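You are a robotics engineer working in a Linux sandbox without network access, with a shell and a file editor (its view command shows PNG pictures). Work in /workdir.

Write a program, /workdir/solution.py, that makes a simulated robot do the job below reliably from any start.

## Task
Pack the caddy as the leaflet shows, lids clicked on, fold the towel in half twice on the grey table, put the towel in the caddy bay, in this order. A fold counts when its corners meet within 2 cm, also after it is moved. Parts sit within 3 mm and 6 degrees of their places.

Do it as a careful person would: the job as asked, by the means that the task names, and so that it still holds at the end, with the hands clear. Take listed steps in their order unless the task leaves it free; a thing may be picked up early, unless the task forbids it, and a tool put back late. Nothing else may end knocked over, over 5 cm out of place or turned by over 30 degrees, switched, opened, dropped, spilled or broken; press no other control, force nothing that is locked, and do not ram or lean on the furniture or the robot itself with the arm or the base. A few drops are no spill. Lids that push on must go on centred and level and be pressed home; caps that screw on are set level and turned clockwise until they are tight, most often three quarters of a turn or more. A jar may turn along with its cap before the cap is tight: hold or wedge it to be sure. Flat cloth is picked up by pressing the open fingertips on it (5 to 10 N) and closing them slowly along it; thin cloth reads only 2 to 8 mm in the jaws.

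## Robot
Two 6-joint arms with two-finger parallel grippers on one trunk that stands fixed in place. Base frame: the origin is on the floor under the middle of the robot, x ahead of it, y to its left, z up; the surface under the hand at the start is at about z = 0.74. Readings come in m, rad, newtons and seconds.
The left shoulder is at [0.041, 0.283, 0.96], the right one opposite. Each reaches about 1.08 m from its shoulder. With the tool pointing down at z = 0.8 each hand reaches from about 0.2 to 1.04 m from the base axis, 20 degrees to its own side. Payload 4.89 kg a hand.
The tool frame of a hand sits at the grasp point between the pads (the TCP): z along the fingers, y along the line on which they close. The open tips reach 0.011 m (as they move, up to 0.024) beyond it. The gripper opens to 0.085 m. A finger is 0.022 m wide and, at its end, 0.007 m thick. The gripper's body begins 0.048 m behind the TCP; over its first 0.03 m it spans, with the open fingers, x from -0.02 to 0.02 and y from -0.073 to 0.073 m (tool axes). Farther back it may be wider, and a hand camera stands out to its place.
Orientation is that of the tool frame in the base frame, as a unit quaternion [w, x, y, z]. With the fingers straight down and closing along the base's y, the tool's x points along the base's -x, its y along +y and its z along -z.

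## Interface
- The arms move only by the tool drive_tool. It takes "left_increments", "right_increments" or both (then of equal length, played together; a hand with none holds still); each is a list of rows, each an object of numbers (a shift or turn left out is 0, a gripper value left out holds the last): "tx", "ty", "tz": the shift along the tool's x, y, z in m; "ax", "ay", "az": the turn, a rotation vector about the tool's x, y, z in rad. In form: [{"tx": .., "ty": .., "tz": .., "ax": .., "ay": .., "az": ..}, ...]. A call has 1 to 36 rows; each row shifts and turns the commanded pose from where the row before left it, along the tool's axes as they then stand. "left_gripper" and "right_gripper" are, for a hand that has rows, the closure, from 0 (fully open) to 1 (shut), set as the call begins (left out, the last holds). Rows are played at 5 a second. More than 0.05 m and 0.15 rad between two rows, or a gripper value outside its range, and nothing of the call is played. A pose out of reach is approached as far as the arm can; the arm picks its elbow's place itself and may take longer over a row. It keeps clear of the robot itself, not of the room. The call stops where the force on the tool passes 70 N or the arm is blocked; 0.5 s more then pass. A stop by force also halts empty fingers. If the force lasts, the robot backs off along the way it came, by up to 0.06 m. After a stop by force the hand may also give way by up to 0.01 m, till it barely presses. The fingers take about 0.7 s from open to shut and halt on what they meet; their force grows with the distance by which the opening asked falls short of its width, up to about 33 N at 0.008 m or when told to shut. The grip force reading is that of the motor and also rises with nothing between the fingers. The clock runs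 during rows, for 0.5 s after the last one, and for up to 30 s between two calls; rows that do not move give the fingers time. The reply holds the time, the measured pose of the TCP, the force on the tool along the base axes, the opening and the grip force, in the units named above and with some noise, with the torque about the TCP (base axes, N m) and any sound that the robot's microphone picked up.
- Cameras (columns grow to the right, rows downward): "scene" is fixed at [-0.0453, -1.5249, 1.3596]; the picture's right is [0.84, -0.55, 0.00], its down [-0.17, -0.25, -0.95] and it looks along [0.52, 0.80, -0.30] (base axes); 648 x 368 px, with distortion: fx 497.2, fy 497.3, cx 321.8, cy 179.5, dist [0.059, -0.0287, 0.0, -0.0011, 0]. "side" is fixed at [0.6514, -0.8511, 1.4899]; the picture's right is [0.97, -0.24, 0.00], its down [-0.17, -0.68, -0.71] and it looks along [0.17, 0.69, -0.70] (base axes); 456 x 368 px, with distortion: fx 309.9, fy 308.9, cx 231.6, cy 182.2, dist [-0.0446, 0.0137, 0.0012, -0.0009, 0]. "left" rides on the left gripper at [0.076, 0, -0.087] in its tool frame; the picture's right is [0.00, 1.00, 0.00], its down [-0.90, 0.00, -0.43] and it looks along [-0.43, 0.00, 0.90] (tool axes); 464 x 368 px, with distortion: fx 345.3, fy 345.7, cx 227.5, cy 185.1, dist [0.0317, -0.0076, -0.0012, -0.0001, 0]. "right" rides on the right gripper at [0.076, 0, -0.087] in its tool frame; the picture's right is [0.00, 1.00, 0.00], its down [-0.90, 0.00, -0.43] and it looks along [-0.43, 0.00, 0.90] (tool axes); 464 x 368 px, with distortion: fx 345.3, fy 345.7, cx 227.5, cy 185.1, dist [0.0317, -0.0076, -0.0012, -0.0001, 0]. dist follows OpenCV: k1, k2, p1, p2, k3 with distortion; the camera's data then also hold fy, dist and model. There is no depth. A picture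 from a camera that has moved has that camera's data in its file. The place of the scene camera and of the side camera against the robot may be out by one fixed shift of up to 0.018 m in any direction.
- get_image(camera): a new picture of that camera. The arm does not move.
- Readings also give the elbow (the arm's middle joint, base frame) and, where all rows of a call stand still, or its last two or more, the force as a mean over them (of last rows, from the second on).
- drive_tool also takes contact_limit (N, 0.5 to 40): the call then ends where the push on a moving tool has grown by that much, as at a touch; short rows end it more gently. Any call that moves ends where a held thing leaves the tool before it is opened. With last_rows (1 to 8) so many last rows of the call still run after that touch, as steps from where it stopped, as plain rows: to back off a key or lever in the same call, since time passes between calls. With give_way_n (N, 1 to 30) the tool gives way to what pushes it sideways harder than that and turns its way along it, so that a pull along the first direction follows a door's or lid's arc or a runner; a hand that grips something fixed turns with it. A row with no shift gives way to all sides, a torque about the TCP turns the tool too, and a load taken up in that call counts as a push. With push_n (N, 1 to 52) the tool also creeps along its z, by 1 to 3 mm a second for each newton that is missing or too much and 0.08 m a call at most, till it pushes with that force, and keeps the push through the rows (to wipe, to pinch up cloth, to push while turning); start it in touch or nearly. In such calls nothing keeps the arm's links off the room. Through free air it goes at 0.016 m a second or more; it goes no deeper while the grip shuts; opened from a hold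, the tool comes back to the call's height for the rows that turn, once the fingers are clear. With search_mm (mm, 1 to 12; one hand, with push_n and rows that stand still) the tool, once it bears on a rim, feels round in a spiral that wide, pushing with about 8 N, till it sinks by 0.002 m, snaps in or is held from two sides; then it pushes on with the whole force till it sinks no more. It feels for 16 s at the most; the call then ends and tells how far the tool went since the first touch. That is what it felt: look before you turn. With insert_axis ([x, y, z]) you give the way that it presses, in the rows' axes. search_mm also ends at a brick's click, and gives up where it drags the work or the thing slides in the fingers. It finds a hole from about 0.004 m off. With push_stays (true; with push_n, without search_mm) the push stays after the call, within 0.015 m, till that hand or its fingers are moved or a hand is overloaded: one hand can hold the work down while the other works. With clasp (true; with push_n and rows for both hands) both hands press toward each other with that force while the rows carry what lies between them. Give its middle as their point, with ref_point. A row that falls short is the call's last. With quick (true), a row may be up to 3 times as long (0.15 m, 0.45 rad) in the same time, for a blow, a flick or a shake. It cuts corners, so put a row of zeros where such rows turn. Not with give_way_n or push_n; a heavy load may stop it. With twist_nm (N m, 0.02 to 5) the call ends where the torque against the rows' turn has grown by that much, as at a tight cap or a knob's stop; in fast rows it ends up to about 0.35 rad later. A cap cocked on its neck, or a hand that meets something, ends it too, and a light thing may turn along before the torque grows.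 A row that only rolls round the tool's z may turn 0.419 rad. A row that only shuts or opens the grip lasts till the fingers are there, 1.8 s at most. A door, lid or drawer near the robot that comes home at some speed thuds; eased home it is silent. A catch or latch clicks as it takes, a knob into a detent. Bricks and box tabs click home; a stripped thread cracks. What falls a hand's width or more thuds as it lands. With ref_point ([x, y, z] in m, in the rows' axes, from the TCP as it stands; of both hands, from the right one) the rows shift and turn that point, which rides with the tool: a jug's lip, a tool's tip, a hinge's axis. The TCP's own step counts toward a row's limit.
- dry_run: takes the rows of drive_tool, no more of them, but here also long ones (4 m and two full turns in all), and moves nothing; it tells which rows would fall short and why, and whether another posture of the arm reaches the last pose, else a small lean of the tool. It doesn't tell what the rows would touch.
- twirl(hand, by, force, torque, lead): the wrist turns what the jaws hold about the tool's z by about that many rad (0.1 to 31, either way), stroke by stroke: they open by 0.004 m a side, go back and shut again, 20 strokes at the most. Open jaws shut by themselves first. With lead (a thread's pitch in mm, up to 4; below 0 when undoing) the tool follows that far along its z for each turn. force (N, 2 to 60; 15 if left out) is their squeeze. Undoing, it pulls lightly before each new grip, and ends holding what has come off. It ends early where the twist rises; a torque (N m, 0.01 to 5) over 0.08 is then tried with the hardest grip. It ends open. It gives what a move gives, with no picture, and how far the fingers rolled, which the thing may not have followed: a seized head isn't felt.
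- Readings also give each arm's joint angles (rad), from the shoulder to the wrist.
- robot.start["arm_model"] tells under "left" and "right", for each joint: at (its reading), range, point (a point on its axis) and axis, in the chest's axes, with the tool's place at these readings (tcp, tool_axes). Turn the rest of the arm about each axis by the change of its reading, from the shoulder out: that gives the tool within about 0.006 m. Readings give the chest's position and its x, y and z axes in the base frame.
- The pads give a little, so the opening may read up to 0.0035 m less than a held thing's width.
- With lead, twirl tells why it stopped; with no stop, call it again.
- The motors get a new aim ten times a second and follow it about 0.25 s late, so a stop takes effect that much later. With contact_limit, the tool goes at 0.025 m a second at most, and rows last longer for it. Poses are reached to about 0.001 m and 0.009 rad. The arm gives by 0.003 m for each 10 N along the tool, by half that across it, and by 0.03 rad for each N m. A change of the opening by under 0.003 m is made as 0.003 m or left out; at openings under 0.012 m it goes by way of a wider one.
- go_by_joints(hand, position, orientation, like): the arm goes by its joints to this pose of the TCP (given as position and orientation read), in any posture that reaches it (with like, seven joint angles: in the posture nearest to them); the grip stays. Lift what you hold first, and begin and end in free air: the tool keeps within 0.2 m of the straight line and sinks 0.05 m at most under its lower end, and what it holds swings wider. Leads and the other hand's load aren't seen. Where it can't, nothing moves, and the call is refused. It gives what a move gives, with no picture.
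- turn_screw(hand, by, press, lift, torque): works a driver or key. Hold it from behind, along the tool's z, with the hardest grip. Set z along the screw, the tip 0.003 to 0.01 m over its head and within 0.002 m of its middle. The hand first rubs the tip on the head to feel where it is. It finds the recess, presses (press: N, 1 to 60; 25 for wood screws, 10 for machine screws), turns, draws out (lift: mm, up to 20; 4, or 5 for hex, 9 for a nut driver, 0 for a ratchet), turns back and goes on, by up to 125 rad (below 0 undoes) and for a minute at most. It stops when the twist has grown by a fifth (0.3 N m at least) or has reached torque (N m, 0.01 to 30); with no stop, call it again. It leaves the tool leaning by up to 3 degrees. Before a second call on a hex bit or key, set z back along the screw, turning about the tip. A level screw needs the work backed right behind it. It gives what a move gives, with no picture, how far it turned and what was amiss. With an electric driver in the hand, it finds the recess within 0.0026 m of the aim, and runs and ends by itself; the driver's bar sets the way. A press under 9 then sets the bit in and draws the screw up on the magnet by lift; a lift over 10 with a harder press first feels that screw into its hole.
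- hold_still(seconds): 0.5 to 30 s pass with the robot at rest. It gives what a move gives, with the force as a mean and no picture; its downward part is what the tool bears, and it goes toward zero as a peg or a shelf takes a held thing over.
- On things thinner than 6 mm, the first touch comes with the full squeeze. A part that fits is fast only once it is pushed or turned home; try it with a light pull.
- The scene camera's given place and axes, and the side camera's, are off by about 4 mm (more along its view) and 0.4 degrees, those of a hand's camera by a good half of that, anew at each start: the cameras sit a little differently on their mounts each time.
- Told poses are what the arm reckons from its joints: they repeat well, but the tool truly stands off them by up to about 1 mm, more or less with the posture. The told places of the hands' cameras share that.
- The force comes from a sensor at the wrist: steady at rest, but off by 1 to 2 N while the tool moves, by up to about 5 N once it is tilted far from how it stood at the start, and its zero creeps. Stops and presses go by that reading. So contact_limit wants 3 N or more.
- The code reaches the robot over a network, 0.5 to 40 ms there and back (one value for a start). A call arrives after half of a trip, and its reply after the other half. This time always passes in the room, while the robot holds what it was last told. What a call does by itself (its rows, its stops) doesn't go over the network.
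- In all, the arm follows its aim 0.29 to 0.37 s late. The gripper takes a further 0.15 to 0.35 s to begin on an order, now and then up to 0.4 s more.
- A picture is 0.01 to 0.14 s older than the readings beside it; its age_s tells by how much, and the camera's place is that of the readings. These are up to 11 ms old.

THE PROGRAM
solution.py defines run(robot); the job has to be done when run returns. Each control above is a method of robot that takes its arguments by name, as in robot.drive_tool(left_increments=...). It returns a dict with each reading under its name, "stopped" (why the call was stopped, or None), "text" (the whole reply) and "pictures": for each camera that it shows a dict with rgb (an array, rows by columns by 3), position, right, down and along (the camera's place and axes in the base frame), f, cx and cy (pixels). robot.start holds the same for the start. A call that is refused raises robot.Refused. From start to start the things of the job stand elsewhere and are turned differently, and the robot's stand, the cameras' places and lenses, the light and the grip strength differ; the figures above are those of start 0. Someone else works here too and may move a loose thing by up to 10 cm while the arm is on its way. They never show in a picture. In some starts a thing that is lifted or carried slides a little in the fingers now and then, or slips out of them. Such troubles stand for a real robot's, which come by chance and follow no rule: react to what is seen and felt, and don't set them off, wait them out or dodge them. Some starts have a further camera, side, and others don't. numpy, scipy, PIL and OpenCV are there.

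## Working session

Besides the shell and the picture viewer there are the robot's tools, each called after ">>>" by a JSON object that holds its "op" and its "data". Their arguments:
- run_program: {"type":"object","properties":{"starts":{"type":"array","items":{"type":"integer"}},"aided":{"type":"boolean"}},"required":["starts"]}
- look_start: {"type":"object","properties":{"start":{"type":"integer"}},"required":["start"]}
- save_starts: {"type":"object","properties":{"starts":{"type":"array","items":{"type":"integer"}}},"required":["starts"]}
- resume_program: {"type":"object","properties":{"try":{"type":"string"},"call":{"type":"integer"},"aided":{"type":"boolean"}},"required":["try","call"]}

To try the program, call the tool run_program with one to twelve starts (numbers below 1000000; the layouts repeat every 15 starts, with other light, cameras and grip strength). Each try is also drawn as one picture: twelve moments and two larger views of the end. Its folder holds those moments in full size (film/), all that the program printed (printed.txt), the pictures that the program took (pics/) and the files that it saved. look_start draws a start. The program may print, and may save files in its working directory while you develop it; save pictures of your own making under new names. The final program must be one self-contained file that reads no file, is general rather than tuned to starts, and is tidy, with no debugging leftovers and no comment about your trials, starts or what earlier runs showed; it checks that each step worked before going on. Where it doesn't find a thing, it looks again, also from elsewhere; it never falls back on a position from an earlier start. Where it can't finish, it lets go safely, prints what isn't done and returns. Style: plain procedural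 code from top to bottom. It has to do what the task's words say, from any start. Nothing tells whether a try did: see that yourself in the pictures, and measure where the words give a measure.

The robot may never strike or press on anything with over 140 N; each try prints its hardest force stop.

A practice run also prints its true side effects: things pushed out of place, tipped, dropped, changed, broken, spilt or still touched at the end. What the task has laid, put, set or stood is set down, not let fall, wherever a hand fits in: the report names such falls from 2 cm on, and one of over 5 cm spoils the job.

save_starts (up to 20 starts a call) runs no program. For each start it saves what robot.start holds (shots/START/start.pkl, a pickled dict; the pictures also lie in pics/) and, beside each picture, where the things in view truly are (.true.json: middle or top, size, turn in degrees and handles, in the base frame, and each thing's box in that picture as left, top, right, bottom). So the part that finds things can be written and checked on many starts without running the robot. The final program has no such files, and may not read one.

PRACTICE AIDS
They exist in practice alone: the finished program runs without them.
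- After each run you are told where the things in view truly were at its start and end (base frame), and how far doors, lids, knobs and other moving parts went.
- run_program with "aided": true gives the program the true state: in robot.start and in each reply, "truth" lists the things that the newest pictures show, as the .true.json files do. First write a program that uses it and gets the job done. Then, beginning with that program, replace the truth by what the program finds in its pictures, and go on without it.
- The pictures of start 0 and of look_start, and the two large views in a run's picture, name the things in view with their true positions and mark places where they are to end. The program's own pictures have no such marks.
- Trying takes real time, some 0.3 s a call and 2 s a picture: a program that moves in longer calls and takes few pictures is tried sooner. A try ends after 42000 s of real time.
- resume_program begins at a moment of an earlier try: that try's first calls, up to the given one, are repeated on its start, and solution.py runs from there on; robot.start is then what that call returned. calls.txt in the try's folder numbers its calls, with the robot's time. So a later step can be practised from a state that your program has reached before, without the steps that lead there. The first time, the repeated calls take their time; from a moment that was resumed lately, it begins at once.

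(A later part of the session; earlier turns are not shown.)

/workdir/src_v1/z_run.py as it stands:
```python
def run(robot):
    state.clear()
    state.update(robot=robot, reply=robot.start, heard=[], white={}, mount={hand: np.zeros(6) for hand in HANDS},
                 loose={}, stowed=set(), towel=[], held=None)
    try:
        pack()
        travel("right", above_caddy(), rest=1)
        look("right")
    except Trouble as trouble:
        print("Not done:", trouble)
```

```bash
cd /workdir && sed -n 1,330p src/d_pack.py
```

```text
# ---------------------------------------------------------------- keeping clear

def obstacles(without=None):
    """What stands on the table, as rounded upright blocks: x, y, heading, half sides, rounding, top."""
    caddy, rack = state["caddy"], state["rack"]
    parts = [(-0.0945, 0.0, 0.002, 0.1375, BAY_TOP), (0.0, 0.136, 0.096, 0.002, BAY_TOP),
             (0.0, -0.136, 0.096, 0.002, BAY_TOP), (ROW_X, 0.0, 0.0355, 0.1375, ROW_TOP),
             (ROW_X, 0.0, 0.02, PITCH, CADDY_FLOOR + DIVIDER_HEIGHT), (*POCKET, 0.039, 0.03, TABLE + 0.0125)]
    blocks = [(*placed(caddy, part[:2]), caddy[2], *part[2:4], 0.0, part[4]) for part in parts]
    blocks.append((*rack, 0.02, 0.047, 0.0, RACK_TOP))
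    blocks += [(rack[0] + 0.1 + behind, rack[1] - 0.075, 0.0, 0.1, 0.225, 0.0, TABLE + height)
               for behind, height in ((0.095, 0.03), (0.12, 0.1), (0.15, 0.3))]
    blocks += [(*place, *SIZES[thing[0]][:3], ground(place) + SIZES[thing[0]][3])
               for thing, place in state["loose"].items() if thing != without]
    for kind, colour in state["stowed"]:
        if kind in ("bottle", "lid"):
            radius, top = (0.028, CADDY_FLOOR + BOTTLE_HEIGHT) if kind == "bottle" else (0.02, LID_SEAT + SPOUT_TOP)
            blocks.append((*compartment(colour), 0.0, 0.0, radius, top))
    blocks += [(*point, 0.0, 0.0, 0.0, 0.02, TABLE + 0.05) for point in state["towel"]]
    return np.array(blocks)


def beside(blocks, points):
    """How far each point is from each block, seen from above."""
    offsets = points[..., None, :2] - blocks[:, :2]
    sides = np.stack([(offsets * heading(blocks[:, 2] + turn).T).sum(-1) for turn in (0.0, np.pi / 2)], -1)
    return length(np.maximum(np.abs(sides) - blocks[:, 3:5], 0.0)) - blocks[:, 5]


def hand_balls(opening):
    """The hand as balls (x, y, z, radius) in the tool frame; the last eight are the fingertips."""
    tip = tip_reach(opening)
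    balls = [(0.0, 0.0, -0.09, 0.042), (0.0, 0.0, -0.14, 0.045), (0.0, 0.0, -0.19, 0.05), (0.0, 0.0, -0.242, 0.06),
             (0.082, 0.0, -0.095, 0.028), (0.045, 0.0, -0.115, 0.02)]
    for side in (-1, 1):
        balls += [(0.0, side * 0.05, -0.063, 0.023), (0.0, side * (opening / 4 + 0.031), -0.036, 0.017),
                  (0.0, side * (opening / 2 + 0.01), tip - 0.032, 0.013)]
    balls += [(x, side * (opening / 2 + 0.0035), tip - z, 0.005) for side in (-1, 1) for x in (-0.007, 0.007)
              for z in (0.004, 0.016)]
    return np.array(balls)


def clearance(blocks, hand, pose, opening):
    """The least room between the hand with its wrist and the things or the table."""
    balls = hand_balls(opening)
    points = np.vstack([wrist_joints(hand, pose)[1:], pose[:3] + balls[:, :3] @ tool_axes(pose).T])
    radii = np.array([0.06, 0.06, *balls[:, 3]])
    level, above = beside(blocks, points), points[:, 2:] - blocks[:, 6]
    apart = np.where((level > 0) & (above > 0), np.hypot(level, above), np.maximum(level, above)).min(1)
    return min((apart - radii).min(), (points[:, 2] - radii - TABLE)[:-8].min())


def least_heights(poses, margin):
    """How high the TCP has to be at each pose for the hand and its load to pass over everything."""
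    held = state["held"]
    blocks = obstacles(held["thing"])
    balls = np.vstack([hand_balls(held["width"])[:-4], held["load"]])
    offsets = balls[:, :3] @ np.swapaxes(tool_axes(poses), 1, 2)
    near = beside(blocks, poses[:, None, :3] + offsets) < balls[:, 3:] + margin
    under = np.array([*balls[:-1, 3], 0.0]) - offsets[..., 2]
    return np.maximum((np.where(near, blocks[:, 6], 0.0).max(-1) + under).max(-1), TABLE + under[:, -1]) + 0.015


def carry(goal):
    """Take what a hand holds to a pose: low over the table, and round the things rather than over them."""
    hand = state["held"]["hand"]
    start = pose_of(hand)

    def poses_at(points):
        gone, left = length(points - start[:2]), length(points - goal[:2])
        poses = start + np.outer(gone / (gone + left + 1e-9), goal - start)
        poses[:, :2] = points
        return poses

    grid = plan_grid((start + goal) / 2, *(np.abs(goal - start)[:2] / 2 + 0.16), 0.01)
    points = grid.reshape(-1, 2)
    heights = np.concatenate([least_heights(poses_at(line), 0.02) for line in grid])
    too_far = length(points - PAN_AXIS[hand][:2]) - length(np.array([start, goal])[:, :2] - PAN_AXIS[hand][:2]).max()
    toll = 40 * (heights - heights.min()) + 100 * np.maximum(too_far, 0) + 100 * np.maximum(0.66 - points[:, 0], 0)
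    first, last = (np.argmin(length(points - pose[:2])) for pose in (start, goal))
    links = cKDTree(points).query_pairs(0.015, output_type="ndarray").T
    costs = length(points[links[0]] - points[links[1]]) * (1 + toll[links].mean(0))
    onward = dijkstra(coo_matrix((costs, links), shape=(len(points),) * 2), False, last, True)[1]
    way = [first]
    while way[-1] != last:
        way.append(onward[way[-1]])
    way = np.array([start[:2]] * 3 + list(points[way[1:-1]]) + [goal[:2]] * 3)
    poses = poses_at(np.vstack([start[:2], uniform_filter1d(way, 5, axis=0, mode="nearest")[1:-1], goal[:2]]))
    heights = maximum_filter1d(least_heights(poses, 0.008), 3)
    heights[-1] = max(heights[-1], goal[2])
    apart = length(poses[:, None, :2] - poses[:, :2])
    poses[:, 2] = (heights - 2 * apart).max(1)
    step = 0.016 if state["held"]["thing"][0] == "bottle" else 0.03
    move(hand, *(within_reach(hand, pose, 0.004) for pose in [*poses[:-1:2], poses[-1]]), step=step, rest=1)
    if abs(reading(hand, "opening") - state["held"]["width"]) > 0.006:
        state["held"] = None
        raise Trouble("what the hand held slipped out of the fingers")


def travel(hand, goal, height=0.96, **options):
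    """Take an empty hand to a pose by way of a height at which it clears everything."""
    here = pose_of(hand)
    ways = [within_reach(hand, at_height(pose, height)) for pose in (here, goal) if pose[2] < height - 0.005]
    move(hand, *ways, goal, **options)


def overview_pose(hand):
    return pose_at((0.62, 0.30, 1.2), -35 * DEGREE, 5 * DEGREE) if hand == "left" else pose_at((0.7, -0.4, 1.2))


# ---------------------------------------------------------------- taking stock

def lookouts():
    """Poses from which the right hand's camera sees the table, part by part."""
    return [pose_at((x, y, z), yaw * DEGREE, tilt * DEGREE) for x, y, z, yaw, tilt in (
        (0.70, -0.45, 1.2, 0, 0), (0.74, -0.16, 1.18, 0, 10), (0.72, -0.66, 1.18, 0, 5), (0.84, -0.3, 1.1, 20, 10),
        (0.66, -0.08, 1.15, 35, 10), (0.92, -0.45, 1.05, -90, 0), (0.92, -0.45, 1.05, 90, 0), (0.6, -0.35, 1.25, 0, -10))]


def search_for(name, finder, first=()):
    """Look from one pose after another until the finder makes out its thing."""
    for pose in [*first, *lookouts()]:
        travel("right", within_reach("right", pose), rest=1, opening=FULL_OPENING)
        found = finder(look("right"))
        if found is not None:
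            return found
    raise Trouble(f"can't find the {name}")


def above_caddy(yaw=0.0):
    middle = placed(state["caddy"], (0.04, -0.01))
    return pose_at((*(middle - 0.04 * heading(yaw)), 1.1), yaw)


def calibrate():
    """See the caddy from three sides and from close by, and learn from it how the right camera sits."""
    views = []
    for pose in (above_caddy(np.pi / 2), above_caddy(), above_caddy(-np.pi / 2),
                 pose_at((*placed(state["caddy"], (0.1, 0.0)), 0.97), -np.pi / 2),
                 pose_at((*placed(state["caddy"], (0.1, 0.0)), 0.97), state["caddy"][2])):
        move("right", pose, rest=2)
        views.append(look("right"))
    place, _, share = fit(views, caddy_shape(), "blue", state["caddy"], (12, 6, 3, 2), "xyhm")
    if share < 0.6:
        state["mount"]["right"] = np.zeros(6)
        raise Trouble("the views of the caddy don't agree")
    state["caddy"] = place
    state["edge"] = np.mean([find_table_edge(view) for view in (views[0], views[2])])


def track_caddy(view):
    """Make sure, as far as a view shows it, that the caddy stands where it was; a good view measures it anew."""
    view = caddy_only(view)
    view["clear"] = view["clear"] * (cv2.GaussianBlur(view["grey"], (0, 0), 3) > 30)
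    shown = len(outline(view, caddy_shape(), state["caddy"])[0])
    place, _, share = fit([view], caddy_shape(), "blue", state["caddy"], (8, 4, 2.5))
    note("track", place - state["caddy"], shown, share)
    if shown > 30 and share < 0.25:
        raise Trouble("the caddy isn't where it was seen")
    if shown > 45 and share > 0.75:
        state["caddy"] = place


def refind_caddy():
    state["caddy"] = search_for("caddy", find_caddy, [above_caddy()])


def locate(things):
    """Look over the table until the things are seen, noting all that lies about; gives those that were."""
    views, seen = [look("left")], set()
    towel = find_towel(views[0], 0.025)
    if towel is not None:
        state["towel"] = towel
    for pose in lookouts()[1:]:
        travel("right", within_reach("right", pose), rest=1, opening=FULL_OPENING)
        views = [look("right"), *views[-2:]]
        for thing in [*BOTTLES, *LIDS, WATCH]:
            if thing not in state["stowed"] | seen:
                place = find_watch(views[0]) if thing == WATCH else find_round(views, *thing)
                if place is not None:
                    state["loose"][thing] = place
                    seen.add(thing)
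        if seen.issuperset(things) and state["stowed"].union(state["loose"]).issuperset([*BOTTLES, *LIDS, WATCH]):
            break
    return [thing for thing in things if thing in seen]


# ---------------------------------------------------------------- dividers

def holding_divider(place, above=0.0):
    """The pose of the hand that holds an upright divider by its faces."""
    return tips_at((*place[:2], CADDY_FLOOR + DIVIDER_HEIGHT - DIVIDER_GRIP + above), place[2], 15 * DEGREE, 0.003)


def racked_dividers():
    rack = state["rack"]
    side_view = pose_at((*placed(rack, (-0.02, 0.0)), 0.94), rack[2] - np.pi / 2)
    travel("right", within_reach("right", side_view), rest=2, opening=FULL_OPENING)
    return find_dividers(look("right"), rack)


def pick_divider(place):
    """Take a divider out of the rack and lift it clear of the others."""
    grasp = holding_divider(place)
    move("right", within_reach("right", at_height(grasp, 0.94)), raised(grasp, 0.04), opening=0.02, rest=1)
    again, _, share = fit([look("right")], divider_shape(CADDY_FLOOR), "light", place, (4, 2.5), "y")
    if share < 0.35 or length(again[:2] - place[:2]) > 0.002:
        raise Trouble("the divider isn't where it was seen")
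    if feel("right", grasp, 6.0):
        raise Trouble("the fingers met something over the rack")
    settle("right", grasp)
    if not 0.0005 < set_jaws("right", 0.0) < 0.006:
        set_jaws("right", 0.02)
        raise Trouble("missed the divider")
    state["held"] = {"hand": "right", "thing": DIVIDER, "opening": 0.016, "groove": place}
    move("right", raised(grasp, 0.03), within_reach("right", raised(grasp, 0.088), 0.004), step=0.02)


def lower_divider(seat, rim):
    """Feel the held divider into the slot at a place, whose rim has this height, and let it go there."""
    entry = rim - CADDY_FLOOR
    for aside in ((0, 0), (-2, 0), (2, 0), (-4, 0), (4, 0), (0, -1.7), (0, 1.7), (-6, 0), (6, 0)):
        place = (*placed(seat, np.array(aside) / 1000), seat[2])
        move("right", at_height(pose_of("right"), holding_divider(place, entry + 0.008)[2]),
             holding_divider(place, entry + 0.008), rest=1)
        settle("right", holding_divider(place, entry + 0.008))
        feel("right", holding_divider(place, entry - 0.012), 6.0, 0.002)
        note("divider at", aside, (pose_of("right") - holding_divider(seat, entry))[:3] * 1000, reading("right", "force"))
        if pose_of("right")[2] < holding_divider(place, entry - 0.0045)[2]:
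            break
    else:
        raise Trouble("the divider doesn't enter its slot")
    feel("right", holding_divider(place, -0.006), 10.0, 0.005)
    if pose_of("right")[2] > holding_divider(seat, 0.0015)[2]:
        wait(["right"], 10, push_n=20, insert_axis=[float(value) for value in -tool_axes(pose_of("right"))[2]])
    short = pose_of("right")[2] - holding_divider(seat)[2]
    note("divider short", short, reading("right", "force"))
    if short > 0.012:
        raise Trouble("the divider sticks in its slot")
    release()
    move("right", at_height(pose_of("right"), 0.87))
    return short


def insert_divider(y):
    dividers = racked_dividers()
    if not dividers:
        state["rack"] = search_for("rack", find_rack)
        raise Trouble("no divider seen in the rack")
    pick_divider(dividers[0])

    def seat():
        return np.array([*placed(state["caddy"], (ROW_X, y)), state["caddy"][2]])

    move("right", holding_divider(seat(), 0.088), holding_divider(seat(), 0.072), step=0.025, rest=1)
    track_caddy(look("right"))
    if lower_divider(seat(), ROW_TOP) > 0.0015:
        top = tips_at((*seat()[:2], CADDY_FLOOR + DIVIDER_HEIGHT), seat()[2], 0.0, 0.0)
        move("right", raised(top, 0.02), opening=0.0, rest=3)
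        feel("right", raised(top, -0.006), 8.0, 0.002)
        note("divider top", pose_of("right")[2] - top[2])
        if pose_of("right")[2] > top[2] + 0.002:
            wait(["right"], 10, push_n=30)


# ---------------------------------------------------------------- picking up and setting down

def name_of(thing):
    return " ".join(thing[::-1])


def grasp_for(thing, place, yaw, tilt):
    """The pose that grasps a thing, the opening to come with and the width to be found."""
    point = place[:2]
    if thing[0] == "bottle":
        width = LID_WIDTH if ("lid", thing[1]) in state["stowed"] else NECK
        opening = 0.06
        ahead, z = 0.009 * np.sin(tilt), 0.127 + 0.009 * np.sin(tilt) ** 2
    elif thing[0] == "lid":
        opening, width = 0.066, LID_WIDTH
        ahead, z = 0.012 * np.sin(tilt), 0.003 + 0.011 * abs(np.sin(tilt))
    else:
        across = abs(wrapped(yaw - place[2], np.pi)) < np.pi / 4
        opening, width = (0.066, WATCH_WIDTH) if across else (0.078, WATCH_LENGTH)
        ahead, z = 0.0, 0.003 + 0.011 * abs(np.sin(tilt)) if across or tilt else 0.0145
    return tips_at((*(point + ahead * heading(yaw)), ground(place) + z), yaw, tilt, width), opening, width


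def plan_grasp(thing):
    """The cost, hand, yaw and tilt of the best grasp on a thing, and whether it can go into the caddy so."""
    place, blocks, plans = state["loose"][thing], obstacles(thing), []
    for hand in HANDS:
        outward = outward_yaw(hand, place)
        if thing == WATCH:
            ways = [(wrapped(place[2] + k * np.pi / 2), tilt) for k in range(4) for tilt in range(-48, 49, 8)]
        else:
            ways = [(outward + turn * DEGREE, tilt) for turn in range(-90, 91, 15)
                    for tilt in (0, 8, 16, 24, 32, 40, 44, 48, 52, 56, 60)]
            ways += [(outward + turn * DEGREE, -tilt) for turn in (-155, 155) for tilt in range(24, 61, 4)]
        for yaw, tilt in ways:
            pose, opening, width = grasp_for(thing, place, yaw, tilt * DEGREE)
            spare = min(spare_reach(hand, pose), spare_reach(hand, backed(pose, 0.045)))
            if spare < 0.005 or abs(yaw) > 170 * DEGREE:
                continue
            room = min(clearance(blocks, hand, backed(pose, back), opening) for back in (0.0, 0.025, 0.05))
            direct = hand == "right" and (0 <= tilt <= 40 if thing[0] == "bottle" else tilt == 0 and width != WATCH_WIDTH)
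            cost = (abs(tilt) + 10 * abs(yaw - outward) + 100 * (not direct) + 2000 * max(0.0, 0.016 - spare)
                    + 3000 * max(0.0, 0.015 - room) + 40000 * max(0.0, 0.004 - room))
            plans.append((cost, hand, yaw, tilt * DEGREE, direct))
    return min(plans, default=(np.inf, None, 0.0, 0.0, False))


def sight(view, thing):
    """A thing's place from close by, or None if it isn't about where it was."""
    place = state["loose"][thing]
    if thing == WATCH:
        fitted, _, share = fit([view], display_shape(ground(place)), "light", place, (12, 6, 2.5))
        found = find_watch(view, ground(place))
        return found if share < 0.7 or found is not None and length((found - fitted)[:2]) < 0.03 else fitted
    fitted, _, share = fit([view], round_part(thing[0], ground(place)), thing[1], place, (24, 10, 4, 2.5),
                           "xy" if view["hand"] == "right" else "xyz")
    return fitted if share > 0.22 else find_round([view], *thing)


def close_on(hand, thing, place, yaw, tilt, opening=None):
    """Come down on a thing from just above it and grip it."""
    grasp, usual, width = grasp_for(thing, place, yaw, tilt)
    opening = opening or usual
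    move(hand, backed(grasp, 0.035), opening=opening)
    if feel(hand, grasp, 5.0, 0.005):
```

```bash
cd /workdir && sed -n 331,605p src/d_pack.py; cat src/z_run.py src/dev.py
```

```text
        move(hand, backed(grasp, 0.045))
        raise Trouble(f"the fingers met something at the {name_of(thing)}")
    settle(hand, grasp)
    if not -0.0055 < set_jaws(hand, width - 0.008) - width < 0.006:
        set_jaws(hand, opening)
        move(hand, backed(grasp, 0.045))
        raise Trouble(f"missed the {name_of(thing)}")
    foot = (np.array([*place[:2], ground(place)]) - grasp[:3]) @ tool_axes(grasp)
    state["held"] = {"hand": hand, "thing": thing, "width": width, "opening": opening, "turn": yaw - place[2],
                     "tilt": tilt, "load": (*foot, np.hypot(*SIZES[thing[0]][:2]) + SIZES[thing[0]][2])}


def pick(thing):
    """Grasp a thing; True if it can go into the caddy in that grip."""
    for _ in range(4):
        _, hand, yaw, tilt, direct = plan_grasp(thing)
        if hand is None:
            raise Trouble(f"the {name_of(thing)} is out of reach")
        other = HANDS[hand == "left"]
        if length((pose_of(other) - overview_pose(other))[:3]) > 0.01:
            travel(other, overview_pose(other))
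        travel(hand, backed(grasp_for(thing, state["loose"][thing], yaw, tilt)[0], 0.045), opening=0.08, rest=1)
        place = sight(look(hand), thing)
        if place is None:
            raise Trouble(f"the {name_of(thing)} isn't where it was seen")
        change, state["loose"][thing] = place - state["loose"][thing], place
        if length(change[:2]) < 0.012 and abs(wrapped(change[2])) < 0.15:
            close_on(hand, thing, place, yaw + wrapped(change[2]), tilt)
            return direct
    raise Trouble(f"the {name_of(thing)} doesn't stay in place")


def release(opening=None):
    held, state["held"] = state["held"], None
    set_jaws(held["hand"], opening or held["opening"])
    state["loose"].pop(held["thing"], None)


def put_down():
    """Set what a hand holds on a free spot where the right hand can take it from straight above."""
    hand, thing, tilt = (state["held"][key] for key in ("hand", "thing", "tilt"))
    blocks, here = obstacles(thing), pose_of(hand)
    spots = plan_grid((0.78, state["rack"][1] + 0.15), 0.1, 0.45, 0.01).reshape(-1, 2)
    room = np.minimum(beside(blocks, spots).min(1), 0.085)
    for spot in spots[np.argsort(0.05 * (length(spots - state["caddy"][:2]) + length(spots - here[:2])) - room)]:
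        yaw = np.clip(here[5] + outward_yaw(hand, spot) - outward_yaw(hand, here), -170 * DEGREE, 170 * DEGREE)
        place = np.array([*spot, wrapped(yaw - state["held"]["turn"]) if thing == WATCH else 0.0])
        pose, opening, _ = grasp_for(thing, place, yaw, tilt)
        if (spare_reach("right", raised(grasp_for(thing, place, 0.0, 0.0)[0], 0.045)) > 0.025
                and spare_reach(hand, raised(pose, 0.1)) > 0.01 and clearance(blocks, hand, pose, opening) > 0.004):
            break
    else:
        raise Trouble("no free spot on the table")
    carry(raised(pose, 0.012))
    feel(hand, raised(pose, -0.015), 4.0)
    release()
    state["loose"][thing] = place
    move(hand, backed(pose_of(hand), 0.05))


def fetch(thing):
    """End with the thing in the right hand, in a grip that suits the caddy."""
    for _ in range(3):
        if pick(thing):
            return
        put_down()
    raise Trouble(f"no good grip on the {name_of(thing)}")


# ---------------------------------------------------------------- bottles, lids and stopwatch

def bottle_offset(view, colour):
    """How far a bottle stands from the middle of its compartment."""
    shape = bottle_shape(CADDY_FLOOR)[-4:]
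    if ("lid", colour) in state["stowed"]:
        shape = bottle_shape(CADDY_FLOOR)[7:-2] + lid_shape(LID_SEAT)
    place, _, share = fit([view], shape, colour, compartment(colour), (14, 5, 2.5), "xy")
    note("bottle off", colour, relative(compartment(colour), place), share)
    return relative(compartment(colour), place) * (share > 0.25)


def shift_bottle(colour, off, aim, tilt):
    """Slide a bottle that stands off the middle of its compartment to where it is aimed."""
    thing, place = ("bottle", colour), compartment(colour, off)
    close_on("right", thing, place, place[2], tilt, 0.058)
    goal = grasp_for(thing, compartment(colour, aim), place[2], tilt)[0]
    move("right", raised(pose_of("right"), 0.0015), raised(goal, 0.0015), rest=1)
    settle("right", raised(goal, 0.0015))
    feel("right", raised(goal, -0.004), 4.0, 0.002)
    release()
    move("right", backed(goal, 0.045), rest=1)


def stow_bottle(colour):
    thing = ("bottle", colour)
    fetch(thing)
    tilt = state["held"]["tilt"]

    def standing(above=0.0):
        return raised(grasp_for(thing, compartment(colour), state["caddy"][2], tilt)[0], above)

    carry(standing(0.088))
    track_caddy(look("right"))
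    move("right", standing(0.086))
    feel("right", standing(-0.008), 4.0, 0.005)
    note("bottle short", pose_of("right")[2] - standing()[2], reading("right", "force"))
    if pose_of("right")[2] > standing(0.015)[2]:
        move("right", standing(0.088), step=0.02)
        raise Trouble("the bottle doesn't go into its compartment")
    release(0.054)
    state["stowed"].add(thing)
    move("right", backed(standing(), 0.045), rest=1)
    off = state["mouth"][colour] = bottle_offset(look("right"), colour)
    if length(off) > 0.0022:
        shift_bottle(colour, off, -0.3 * off, tilt)
        state["mouth"][colour] = bottle_offset(look("right"), colour)


def centre_bottles():
    """Measure the closed bottles against the caddy, and slide those that have strayed to the middle."""
    aims = {}
    for last in (False, False, False, True):
        travel("right", above_caddy(), rest=1, opening=FULL_OPENING)
        view = look("right")
        track_caddy(view)
        offsets = {colour: bottle_offset(view, colour) for colour in COLOURS}
        strayed = [colour for colour in COLOURS if length(offsets[colour]) > 0.0016]
        if last or not strayed:
            return
        for colour in strayed:
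            aims[colour] = aims[colour] - 0.7 * offsets[colour] if colour in aims else np.zeros(2)
            move("right", raised(grasp_for(("bottle", colour), compartment(colour), state["caddy"][2], 0.0)[0], 0.07))
            shift_bottle(colour, offsets[colour], aims[colour], 0.0)


def press_lid(mouth):
    """Press a lid home with a fingertip on either side of its spout."""
    top = tips_at((*mouth[:2], LID_SEAT + LID_HEIGHT), mouth[2], 0.0, 0.024)
    move("right", raised(top, 0.01))
    set_jaws("right", 0.024)
    feel("right", raised(top, -0.006), 5.0, 0.002)
    note("lid top", pose_of("right")[2] - top[2], reading("right", "force"))
    for push in (25, 40, 52, 52):
        if "snap" not in state["heard"]:
            wait(["right"], 8, push_n=push)
            note("lid press", push, pose_of("right")[2] - top[2], reading("right", "force"))
    home = "snap" in state["heard"] or pose_of("right")[2] < top[2] + 0.0008
    follow({"right": [raised(top, 0.03)]}, openings={"right": 0.03})
    move("right", raised(top, 0.035))
    return home


def click_lid(colour):
    thing = ("lid", colour)
    fetch(thing)

    def on_bottle(above=0.0):
        mouth = compartment(colour, state["mouth"][colour])
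        return raised(grasp_for(thing, mouth, mouth[2], 0.0)[0], BOTTLE_HEIGHT + above)

    carry(on_bottle(0.02))
    track_caddy(look("right"))
    move("right", on_bottle(0.008), rest=1)
    settle("right", on_bottle(0.008))
    state["heard"] = ""
    feel("right", on_bottle(-0.018), 6.0, 0.002)
    note("lid touch", pose_of("right")[2] - on_bottle()[2], reading("right", "force"))
    wait(["right"], 6, push_n=16)
    note("lid push", pose_of("right")[2] - on_bottle()[2], reading("right", "force"))
    if not on_bottle(-0.022)[2] < pose_of("right")[2] < on_bottle(-0.005)[2]:
        move("right", on_bottle(0.02), step=0.01)
        raise Trouble("the lid doesn't go onto its bottle")
    release(0.058)
    state["stowed"].add(thing)
    if "snap" not in state["heard"] and not press_lid(compartment(colour, state["mouth"][colour])):
        print("Not done: no click from the", name_of(thing))


def stow_watch():
    if not locate([WATCH]):
        raise Trouble("can't find the stopwatch")
    fetch(WATCH)
    turn = wrapped(state["held"]["turn"])

    def pocket(aside=0.0):
        return np.array([*placed(state["caddy"], np.add(POCKET, (0.0, aside))), state["caddy"][2]])

    def lying(above=0.0, aside=0.0):
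        return raised(grasp_for(WATCH, pocket(aside), pocket()[2] + turn, 0.0)[0], above)

    carry(lying(0.05, -0.006))
    meant, foot = pocket(-0.006), CADDY_FLOOR + pose_of("right")[2] - lying()[2]
    place, _, share = fit([look("right")], display_shape(foot), "light", meant, (12, 6, 2.5))
    note("watch in hand", place - meant, share)
    off = np.array([*(meant - place)[:2], 0.0, 0.0, 0.0, meant[2] - place[2]]) * (share > 0.6)
    if not feel("right", lying(0.016, -0.006) + off, 4.0):
        for aside in (0.0, -0.0015, 0.0015):
            move("right", lying(0.016, aside) + off, rest=1)
            settle("right", lying(0.016, aside) + off)
            feel("right", lying(-0.006, aside) + off, 4.0, 0.003)
            note("watch short", aside, pose_of("right")[2] - lying()[2], reading("right", "force"))
            if pose_of("right")[2] < lying(0.004)[2]:
                break
    if pose_of("right")[2] > lying(0.006)[2]:
        move("right", lying(0.05, -0.006), step=0.02)
        raise Trouble("the stopwatch doesn't go into its pocket")
    release()
    move("right", lying(0.06), rest=1)
    state["loose"][WATCH] = pocket()
    place = sight(look("right"), WATCH)
    travel("right", above_caddy(), rest=1, opening=FULL_OPENING)
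    track_caddy(look("right"))
    note("watch off", None if place is None else place - pocket())
    if place is None or length((place - pocket())[:2]) > 0.0025 or abs(wrapped(place[2] - pocket()[2])) > 5 * DEGREE:
        raise Trouble("the stopwatch doesn't lie right in its pocket")


def stow_next(kind, step):
    wanted = [(kind, colour) for colour in COLOURS if (kind, colour) not in state["stowed"]
              and (kind == "bottle" or ("bottle", colour) in state["stowed"])]
    if wanted:
        seen = locate(wanted)
        if not seen:
            raise Trouble(f"can't find a {kind}")
        step(min(seen, key=lambda thing: plan_grasp(thing)[0])[1])


def let_go():
    """Put whatever a hand holds down in a safe place."""
    try:
        if state["held"] and state["held"]["thing"] == DIVIDER:
            groove = state["held"]["groove"]
            move("right", at_height(pose_of("right"), holding_divider(groove, 0.088)[2]),
                 within_reach("right", holding_divider(groove, 0.088), 0.004), step=0.025)
            lower_divider(groove, RACK_TOP)
        elif state["held"]:
            put_down()
    except Trouble:
        if state["held"]:
            feel(state["held"]["hand"], at_height(pose_of(state["held"]["hand"]), TABLE + 0.02), 4.0)
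            release()


def attempt(step, *arguments, tries=5):
    for _ in range(tries):
        try:
            return step(*arguments)
        except Trouble as trouble:
            print("Trying again:", trouble)
            let_go()
            travel("left", overview_pose("left"))
            refind_caddy()
    raise Trouble("gave up after several tries")


def pack():
    move_hands({hand: [at_height(pose_of(hand), 1.1), overview_pose(hand)] for hand in HANDS},
               openings={hand: FULL_OPENING for hand in HANDS})
    state["caddy"] = search_for("caddy", find_caddy)
    attempt(calibrate)
    behind = pose_at((*placed(state["caddy"], (0.12, 0.02)), 1.05), 0.0, 15 * DEGREE)
    state["rack"] = search_for("rack", find_rack, [behind])
    reading_pose = pose_at((*placed(state["rack"], (-0.08, -0.06)), 1.03), 0.0, 30 * DEGREE)
    state["order"] = search_for("plan on the leaflet", read_leaflet,
                                [reading_pose, shifted(reading_pose, (0.04, -0.06, 0.0))])
    for y in (-PITCH, 0.0, PITCH):
        attempt(insert_divider, y)
    for _ in COLOURS:
        attempt(stow_next, "bottle", stow_bottle)
    for _ in COLOURS:
        attempt(stow_next, "lid", click_lid)
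    attempt(centre_bottles)
    attempt(stow_watch)


def run(robot):
    state.clear()
    state.update(robot=robot, reply=robot.start, heard="", white={}, mount={hand: np.zeros(6) for hand in HANDS},
                 loose={}, stowed=set(), mouth={}, towel=[], held=None, pinching=set())
    try:
        pack()
        do_towel()
    except Trouble as trouble:
        print("Not done:", trouble)


# ======== development only
import pickle as _pk, time as _time, sys as _sys, builtins as _bi
np.set_printoptions(precision=4, suppress=True, linewidth=200)
_LOG=open('log.txt','w'); _N=[0,0]
def print(*a):
    t=state.get('reply',{}).get('t',0)
    s=' '.join(('%.4f'%x if isinstance(x,(float,np.floating)) else str(x)) for x in a).replace('np.float64','').replace('np.float32','')
    _LOG.write('[%6.1f c%d] %s\n'%(t,_N[1],s)); _LOG.flush()
    if s.startswith('Not done'): _bi.print(s)
note=print
def _stack(): 
    f=_sys._getframe(2); o=[]
    while f and f.f_code.co_name!='run':
        if f.f_code.co_name not in('w','attempt','move_hands','follow','drive','<lambda>','stow_next','pack'): o.append(f.f_code.co_name)
        f=f.f_back
    return '<'.join(o[:4])
class _R:
    def __init__(s,r): s.r=r; s.start=r.start; s.Refused=r.Refused
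    def drive_tool(s,**k):
        _N[1]+=1; r=s.r.drive_tool(**k)
        ex=[l for l in r['text'].split('\n') if not l.startswith(('left','right','chest','t:'))]
        ex=[l[:260] for l in ex if 'changed by as much as was asked' not in l]
        if ex: state['reply']=r; print('   !',_stack(),ex)
        return r
    def get_image(s,camera):
        _N[1]+=1; r=s.r.get_image(camera=camera); _N[0]+=1
        tag=_stack().split('<'); tag=tag[1] if tag[0]=='look' and len(tag)>1 else tag[0]
        st={k:v for k,v in state.items() if k not in('robot','reply')}
        _pk.dump((r['pictures'][camera],r.get('truth'),{k:v for k,v in state['reply'].items() if k not in('pictures','truth')},st),open('%03d_%s_%s.pkl'%(_N[1],camera,tag),'wb'))
        state['truth']=r.get('truth')
        return r
    def __getattr__(s,n): return getattr(s.r,n)
def _trace(n,show=True):
    f=globals()[n]
    def w(*a,**k):
        r=f(*a,**k)
        print(n,*[x for x in a if isinstance(x,(str,tuple,float))],'->',r if show else '')
        return r
    w.__name__=n; globals()[n]=w
for _n in ('find_caddy','find_rack','find_dividers','read_leaflet','pick','sight'): _trace(_n)
_cal=calibrate
def calibrate():
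    _cal(); print('calibrated',state['caddy'],state['mount']['right']*1000,'edge',state['edge'])
_run=run
_pack=pack
def pack():
    tr=state['robot'].start.get('truth') or []
    for t in tr:
        if t['name']=='caddy bay': state['bay0']=np.array(t['top'][:2])
        if t['name']=='towel': state['tw']=t
    _pack(); print('PACKED')
def run(robot):
    t=_time.time()
    try: _run(_R(robot))
    except Exception:
        import traceback; print(traceback.format_exc()); raise
    finally: print('wall',_time.time()-t)
_att=attempt
def attempt(step,*a,**k):
    try: return _att(step,*a,tries=3)
    except Trouble as t: print('GAVE UP',t)
BAYS=[[0.73,-0.37],[0.73,-0.416],[0.737,-0.403],[0.735,-0.448],[0.736,-0.449],[0.741,-0.31],[0.74,-0.318],[0.741,-0.36],[0.726,-0.389],[0.716,-0.497],[0.731,-0.341],[0.743,-0.307],[0.724,-0.372],[0.732,-0.45],[0.723,-0.309]]
def peek(tag,own=()):
    if 'truth' not in state['robot'].start: return
    idle=[h for h in HANDS if tips_of(h)[0]<0.6 and tips_of(h)[2]>0.95 and h not in state['pinching']]
    t=[]
    for cam in list(own)+idle[:1]+['scene']:
        _N[1]+=1; r=state['robot'].r.get_image(camera=cam)
        cv2.imwrite('%03d_%s_%s.png'%(_N[1],cam,tag.replace(' ','')),r['pictures'][cam]['rgb'][:,:,::-1] if cam=='scene' else r['pictures'][cam]['rgb'][::-1,::-1,::-1])
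        t=[x for x in r['truth'] if x['name']=='towel']
        if t and (cam not in own or idle==[] and cam=='x' or cam==own[-1] and tag!='clasped'): break
    if t:
        c=np.array(t[0]['own_corners']); d=np.round(1000*length(c[:,None]-c)[np.triu_indices(4,1)]).astype(int)
        print('PEEK',tag,np.round(1000*(c-[0,0,TABLE])).astype(int).tolist(),'d',d.tolist(),'open',t[0]['lies_open'],'top',round(1000*(t[0]['top_z']-TABLE)),'tips',[np.round(1000*(tips_of(h)-[0,0,TABLE])).astype(int).tolist() for h in HANDS if h in state['pinching']])
    else: print('PEEK',tag,'not seen')
```

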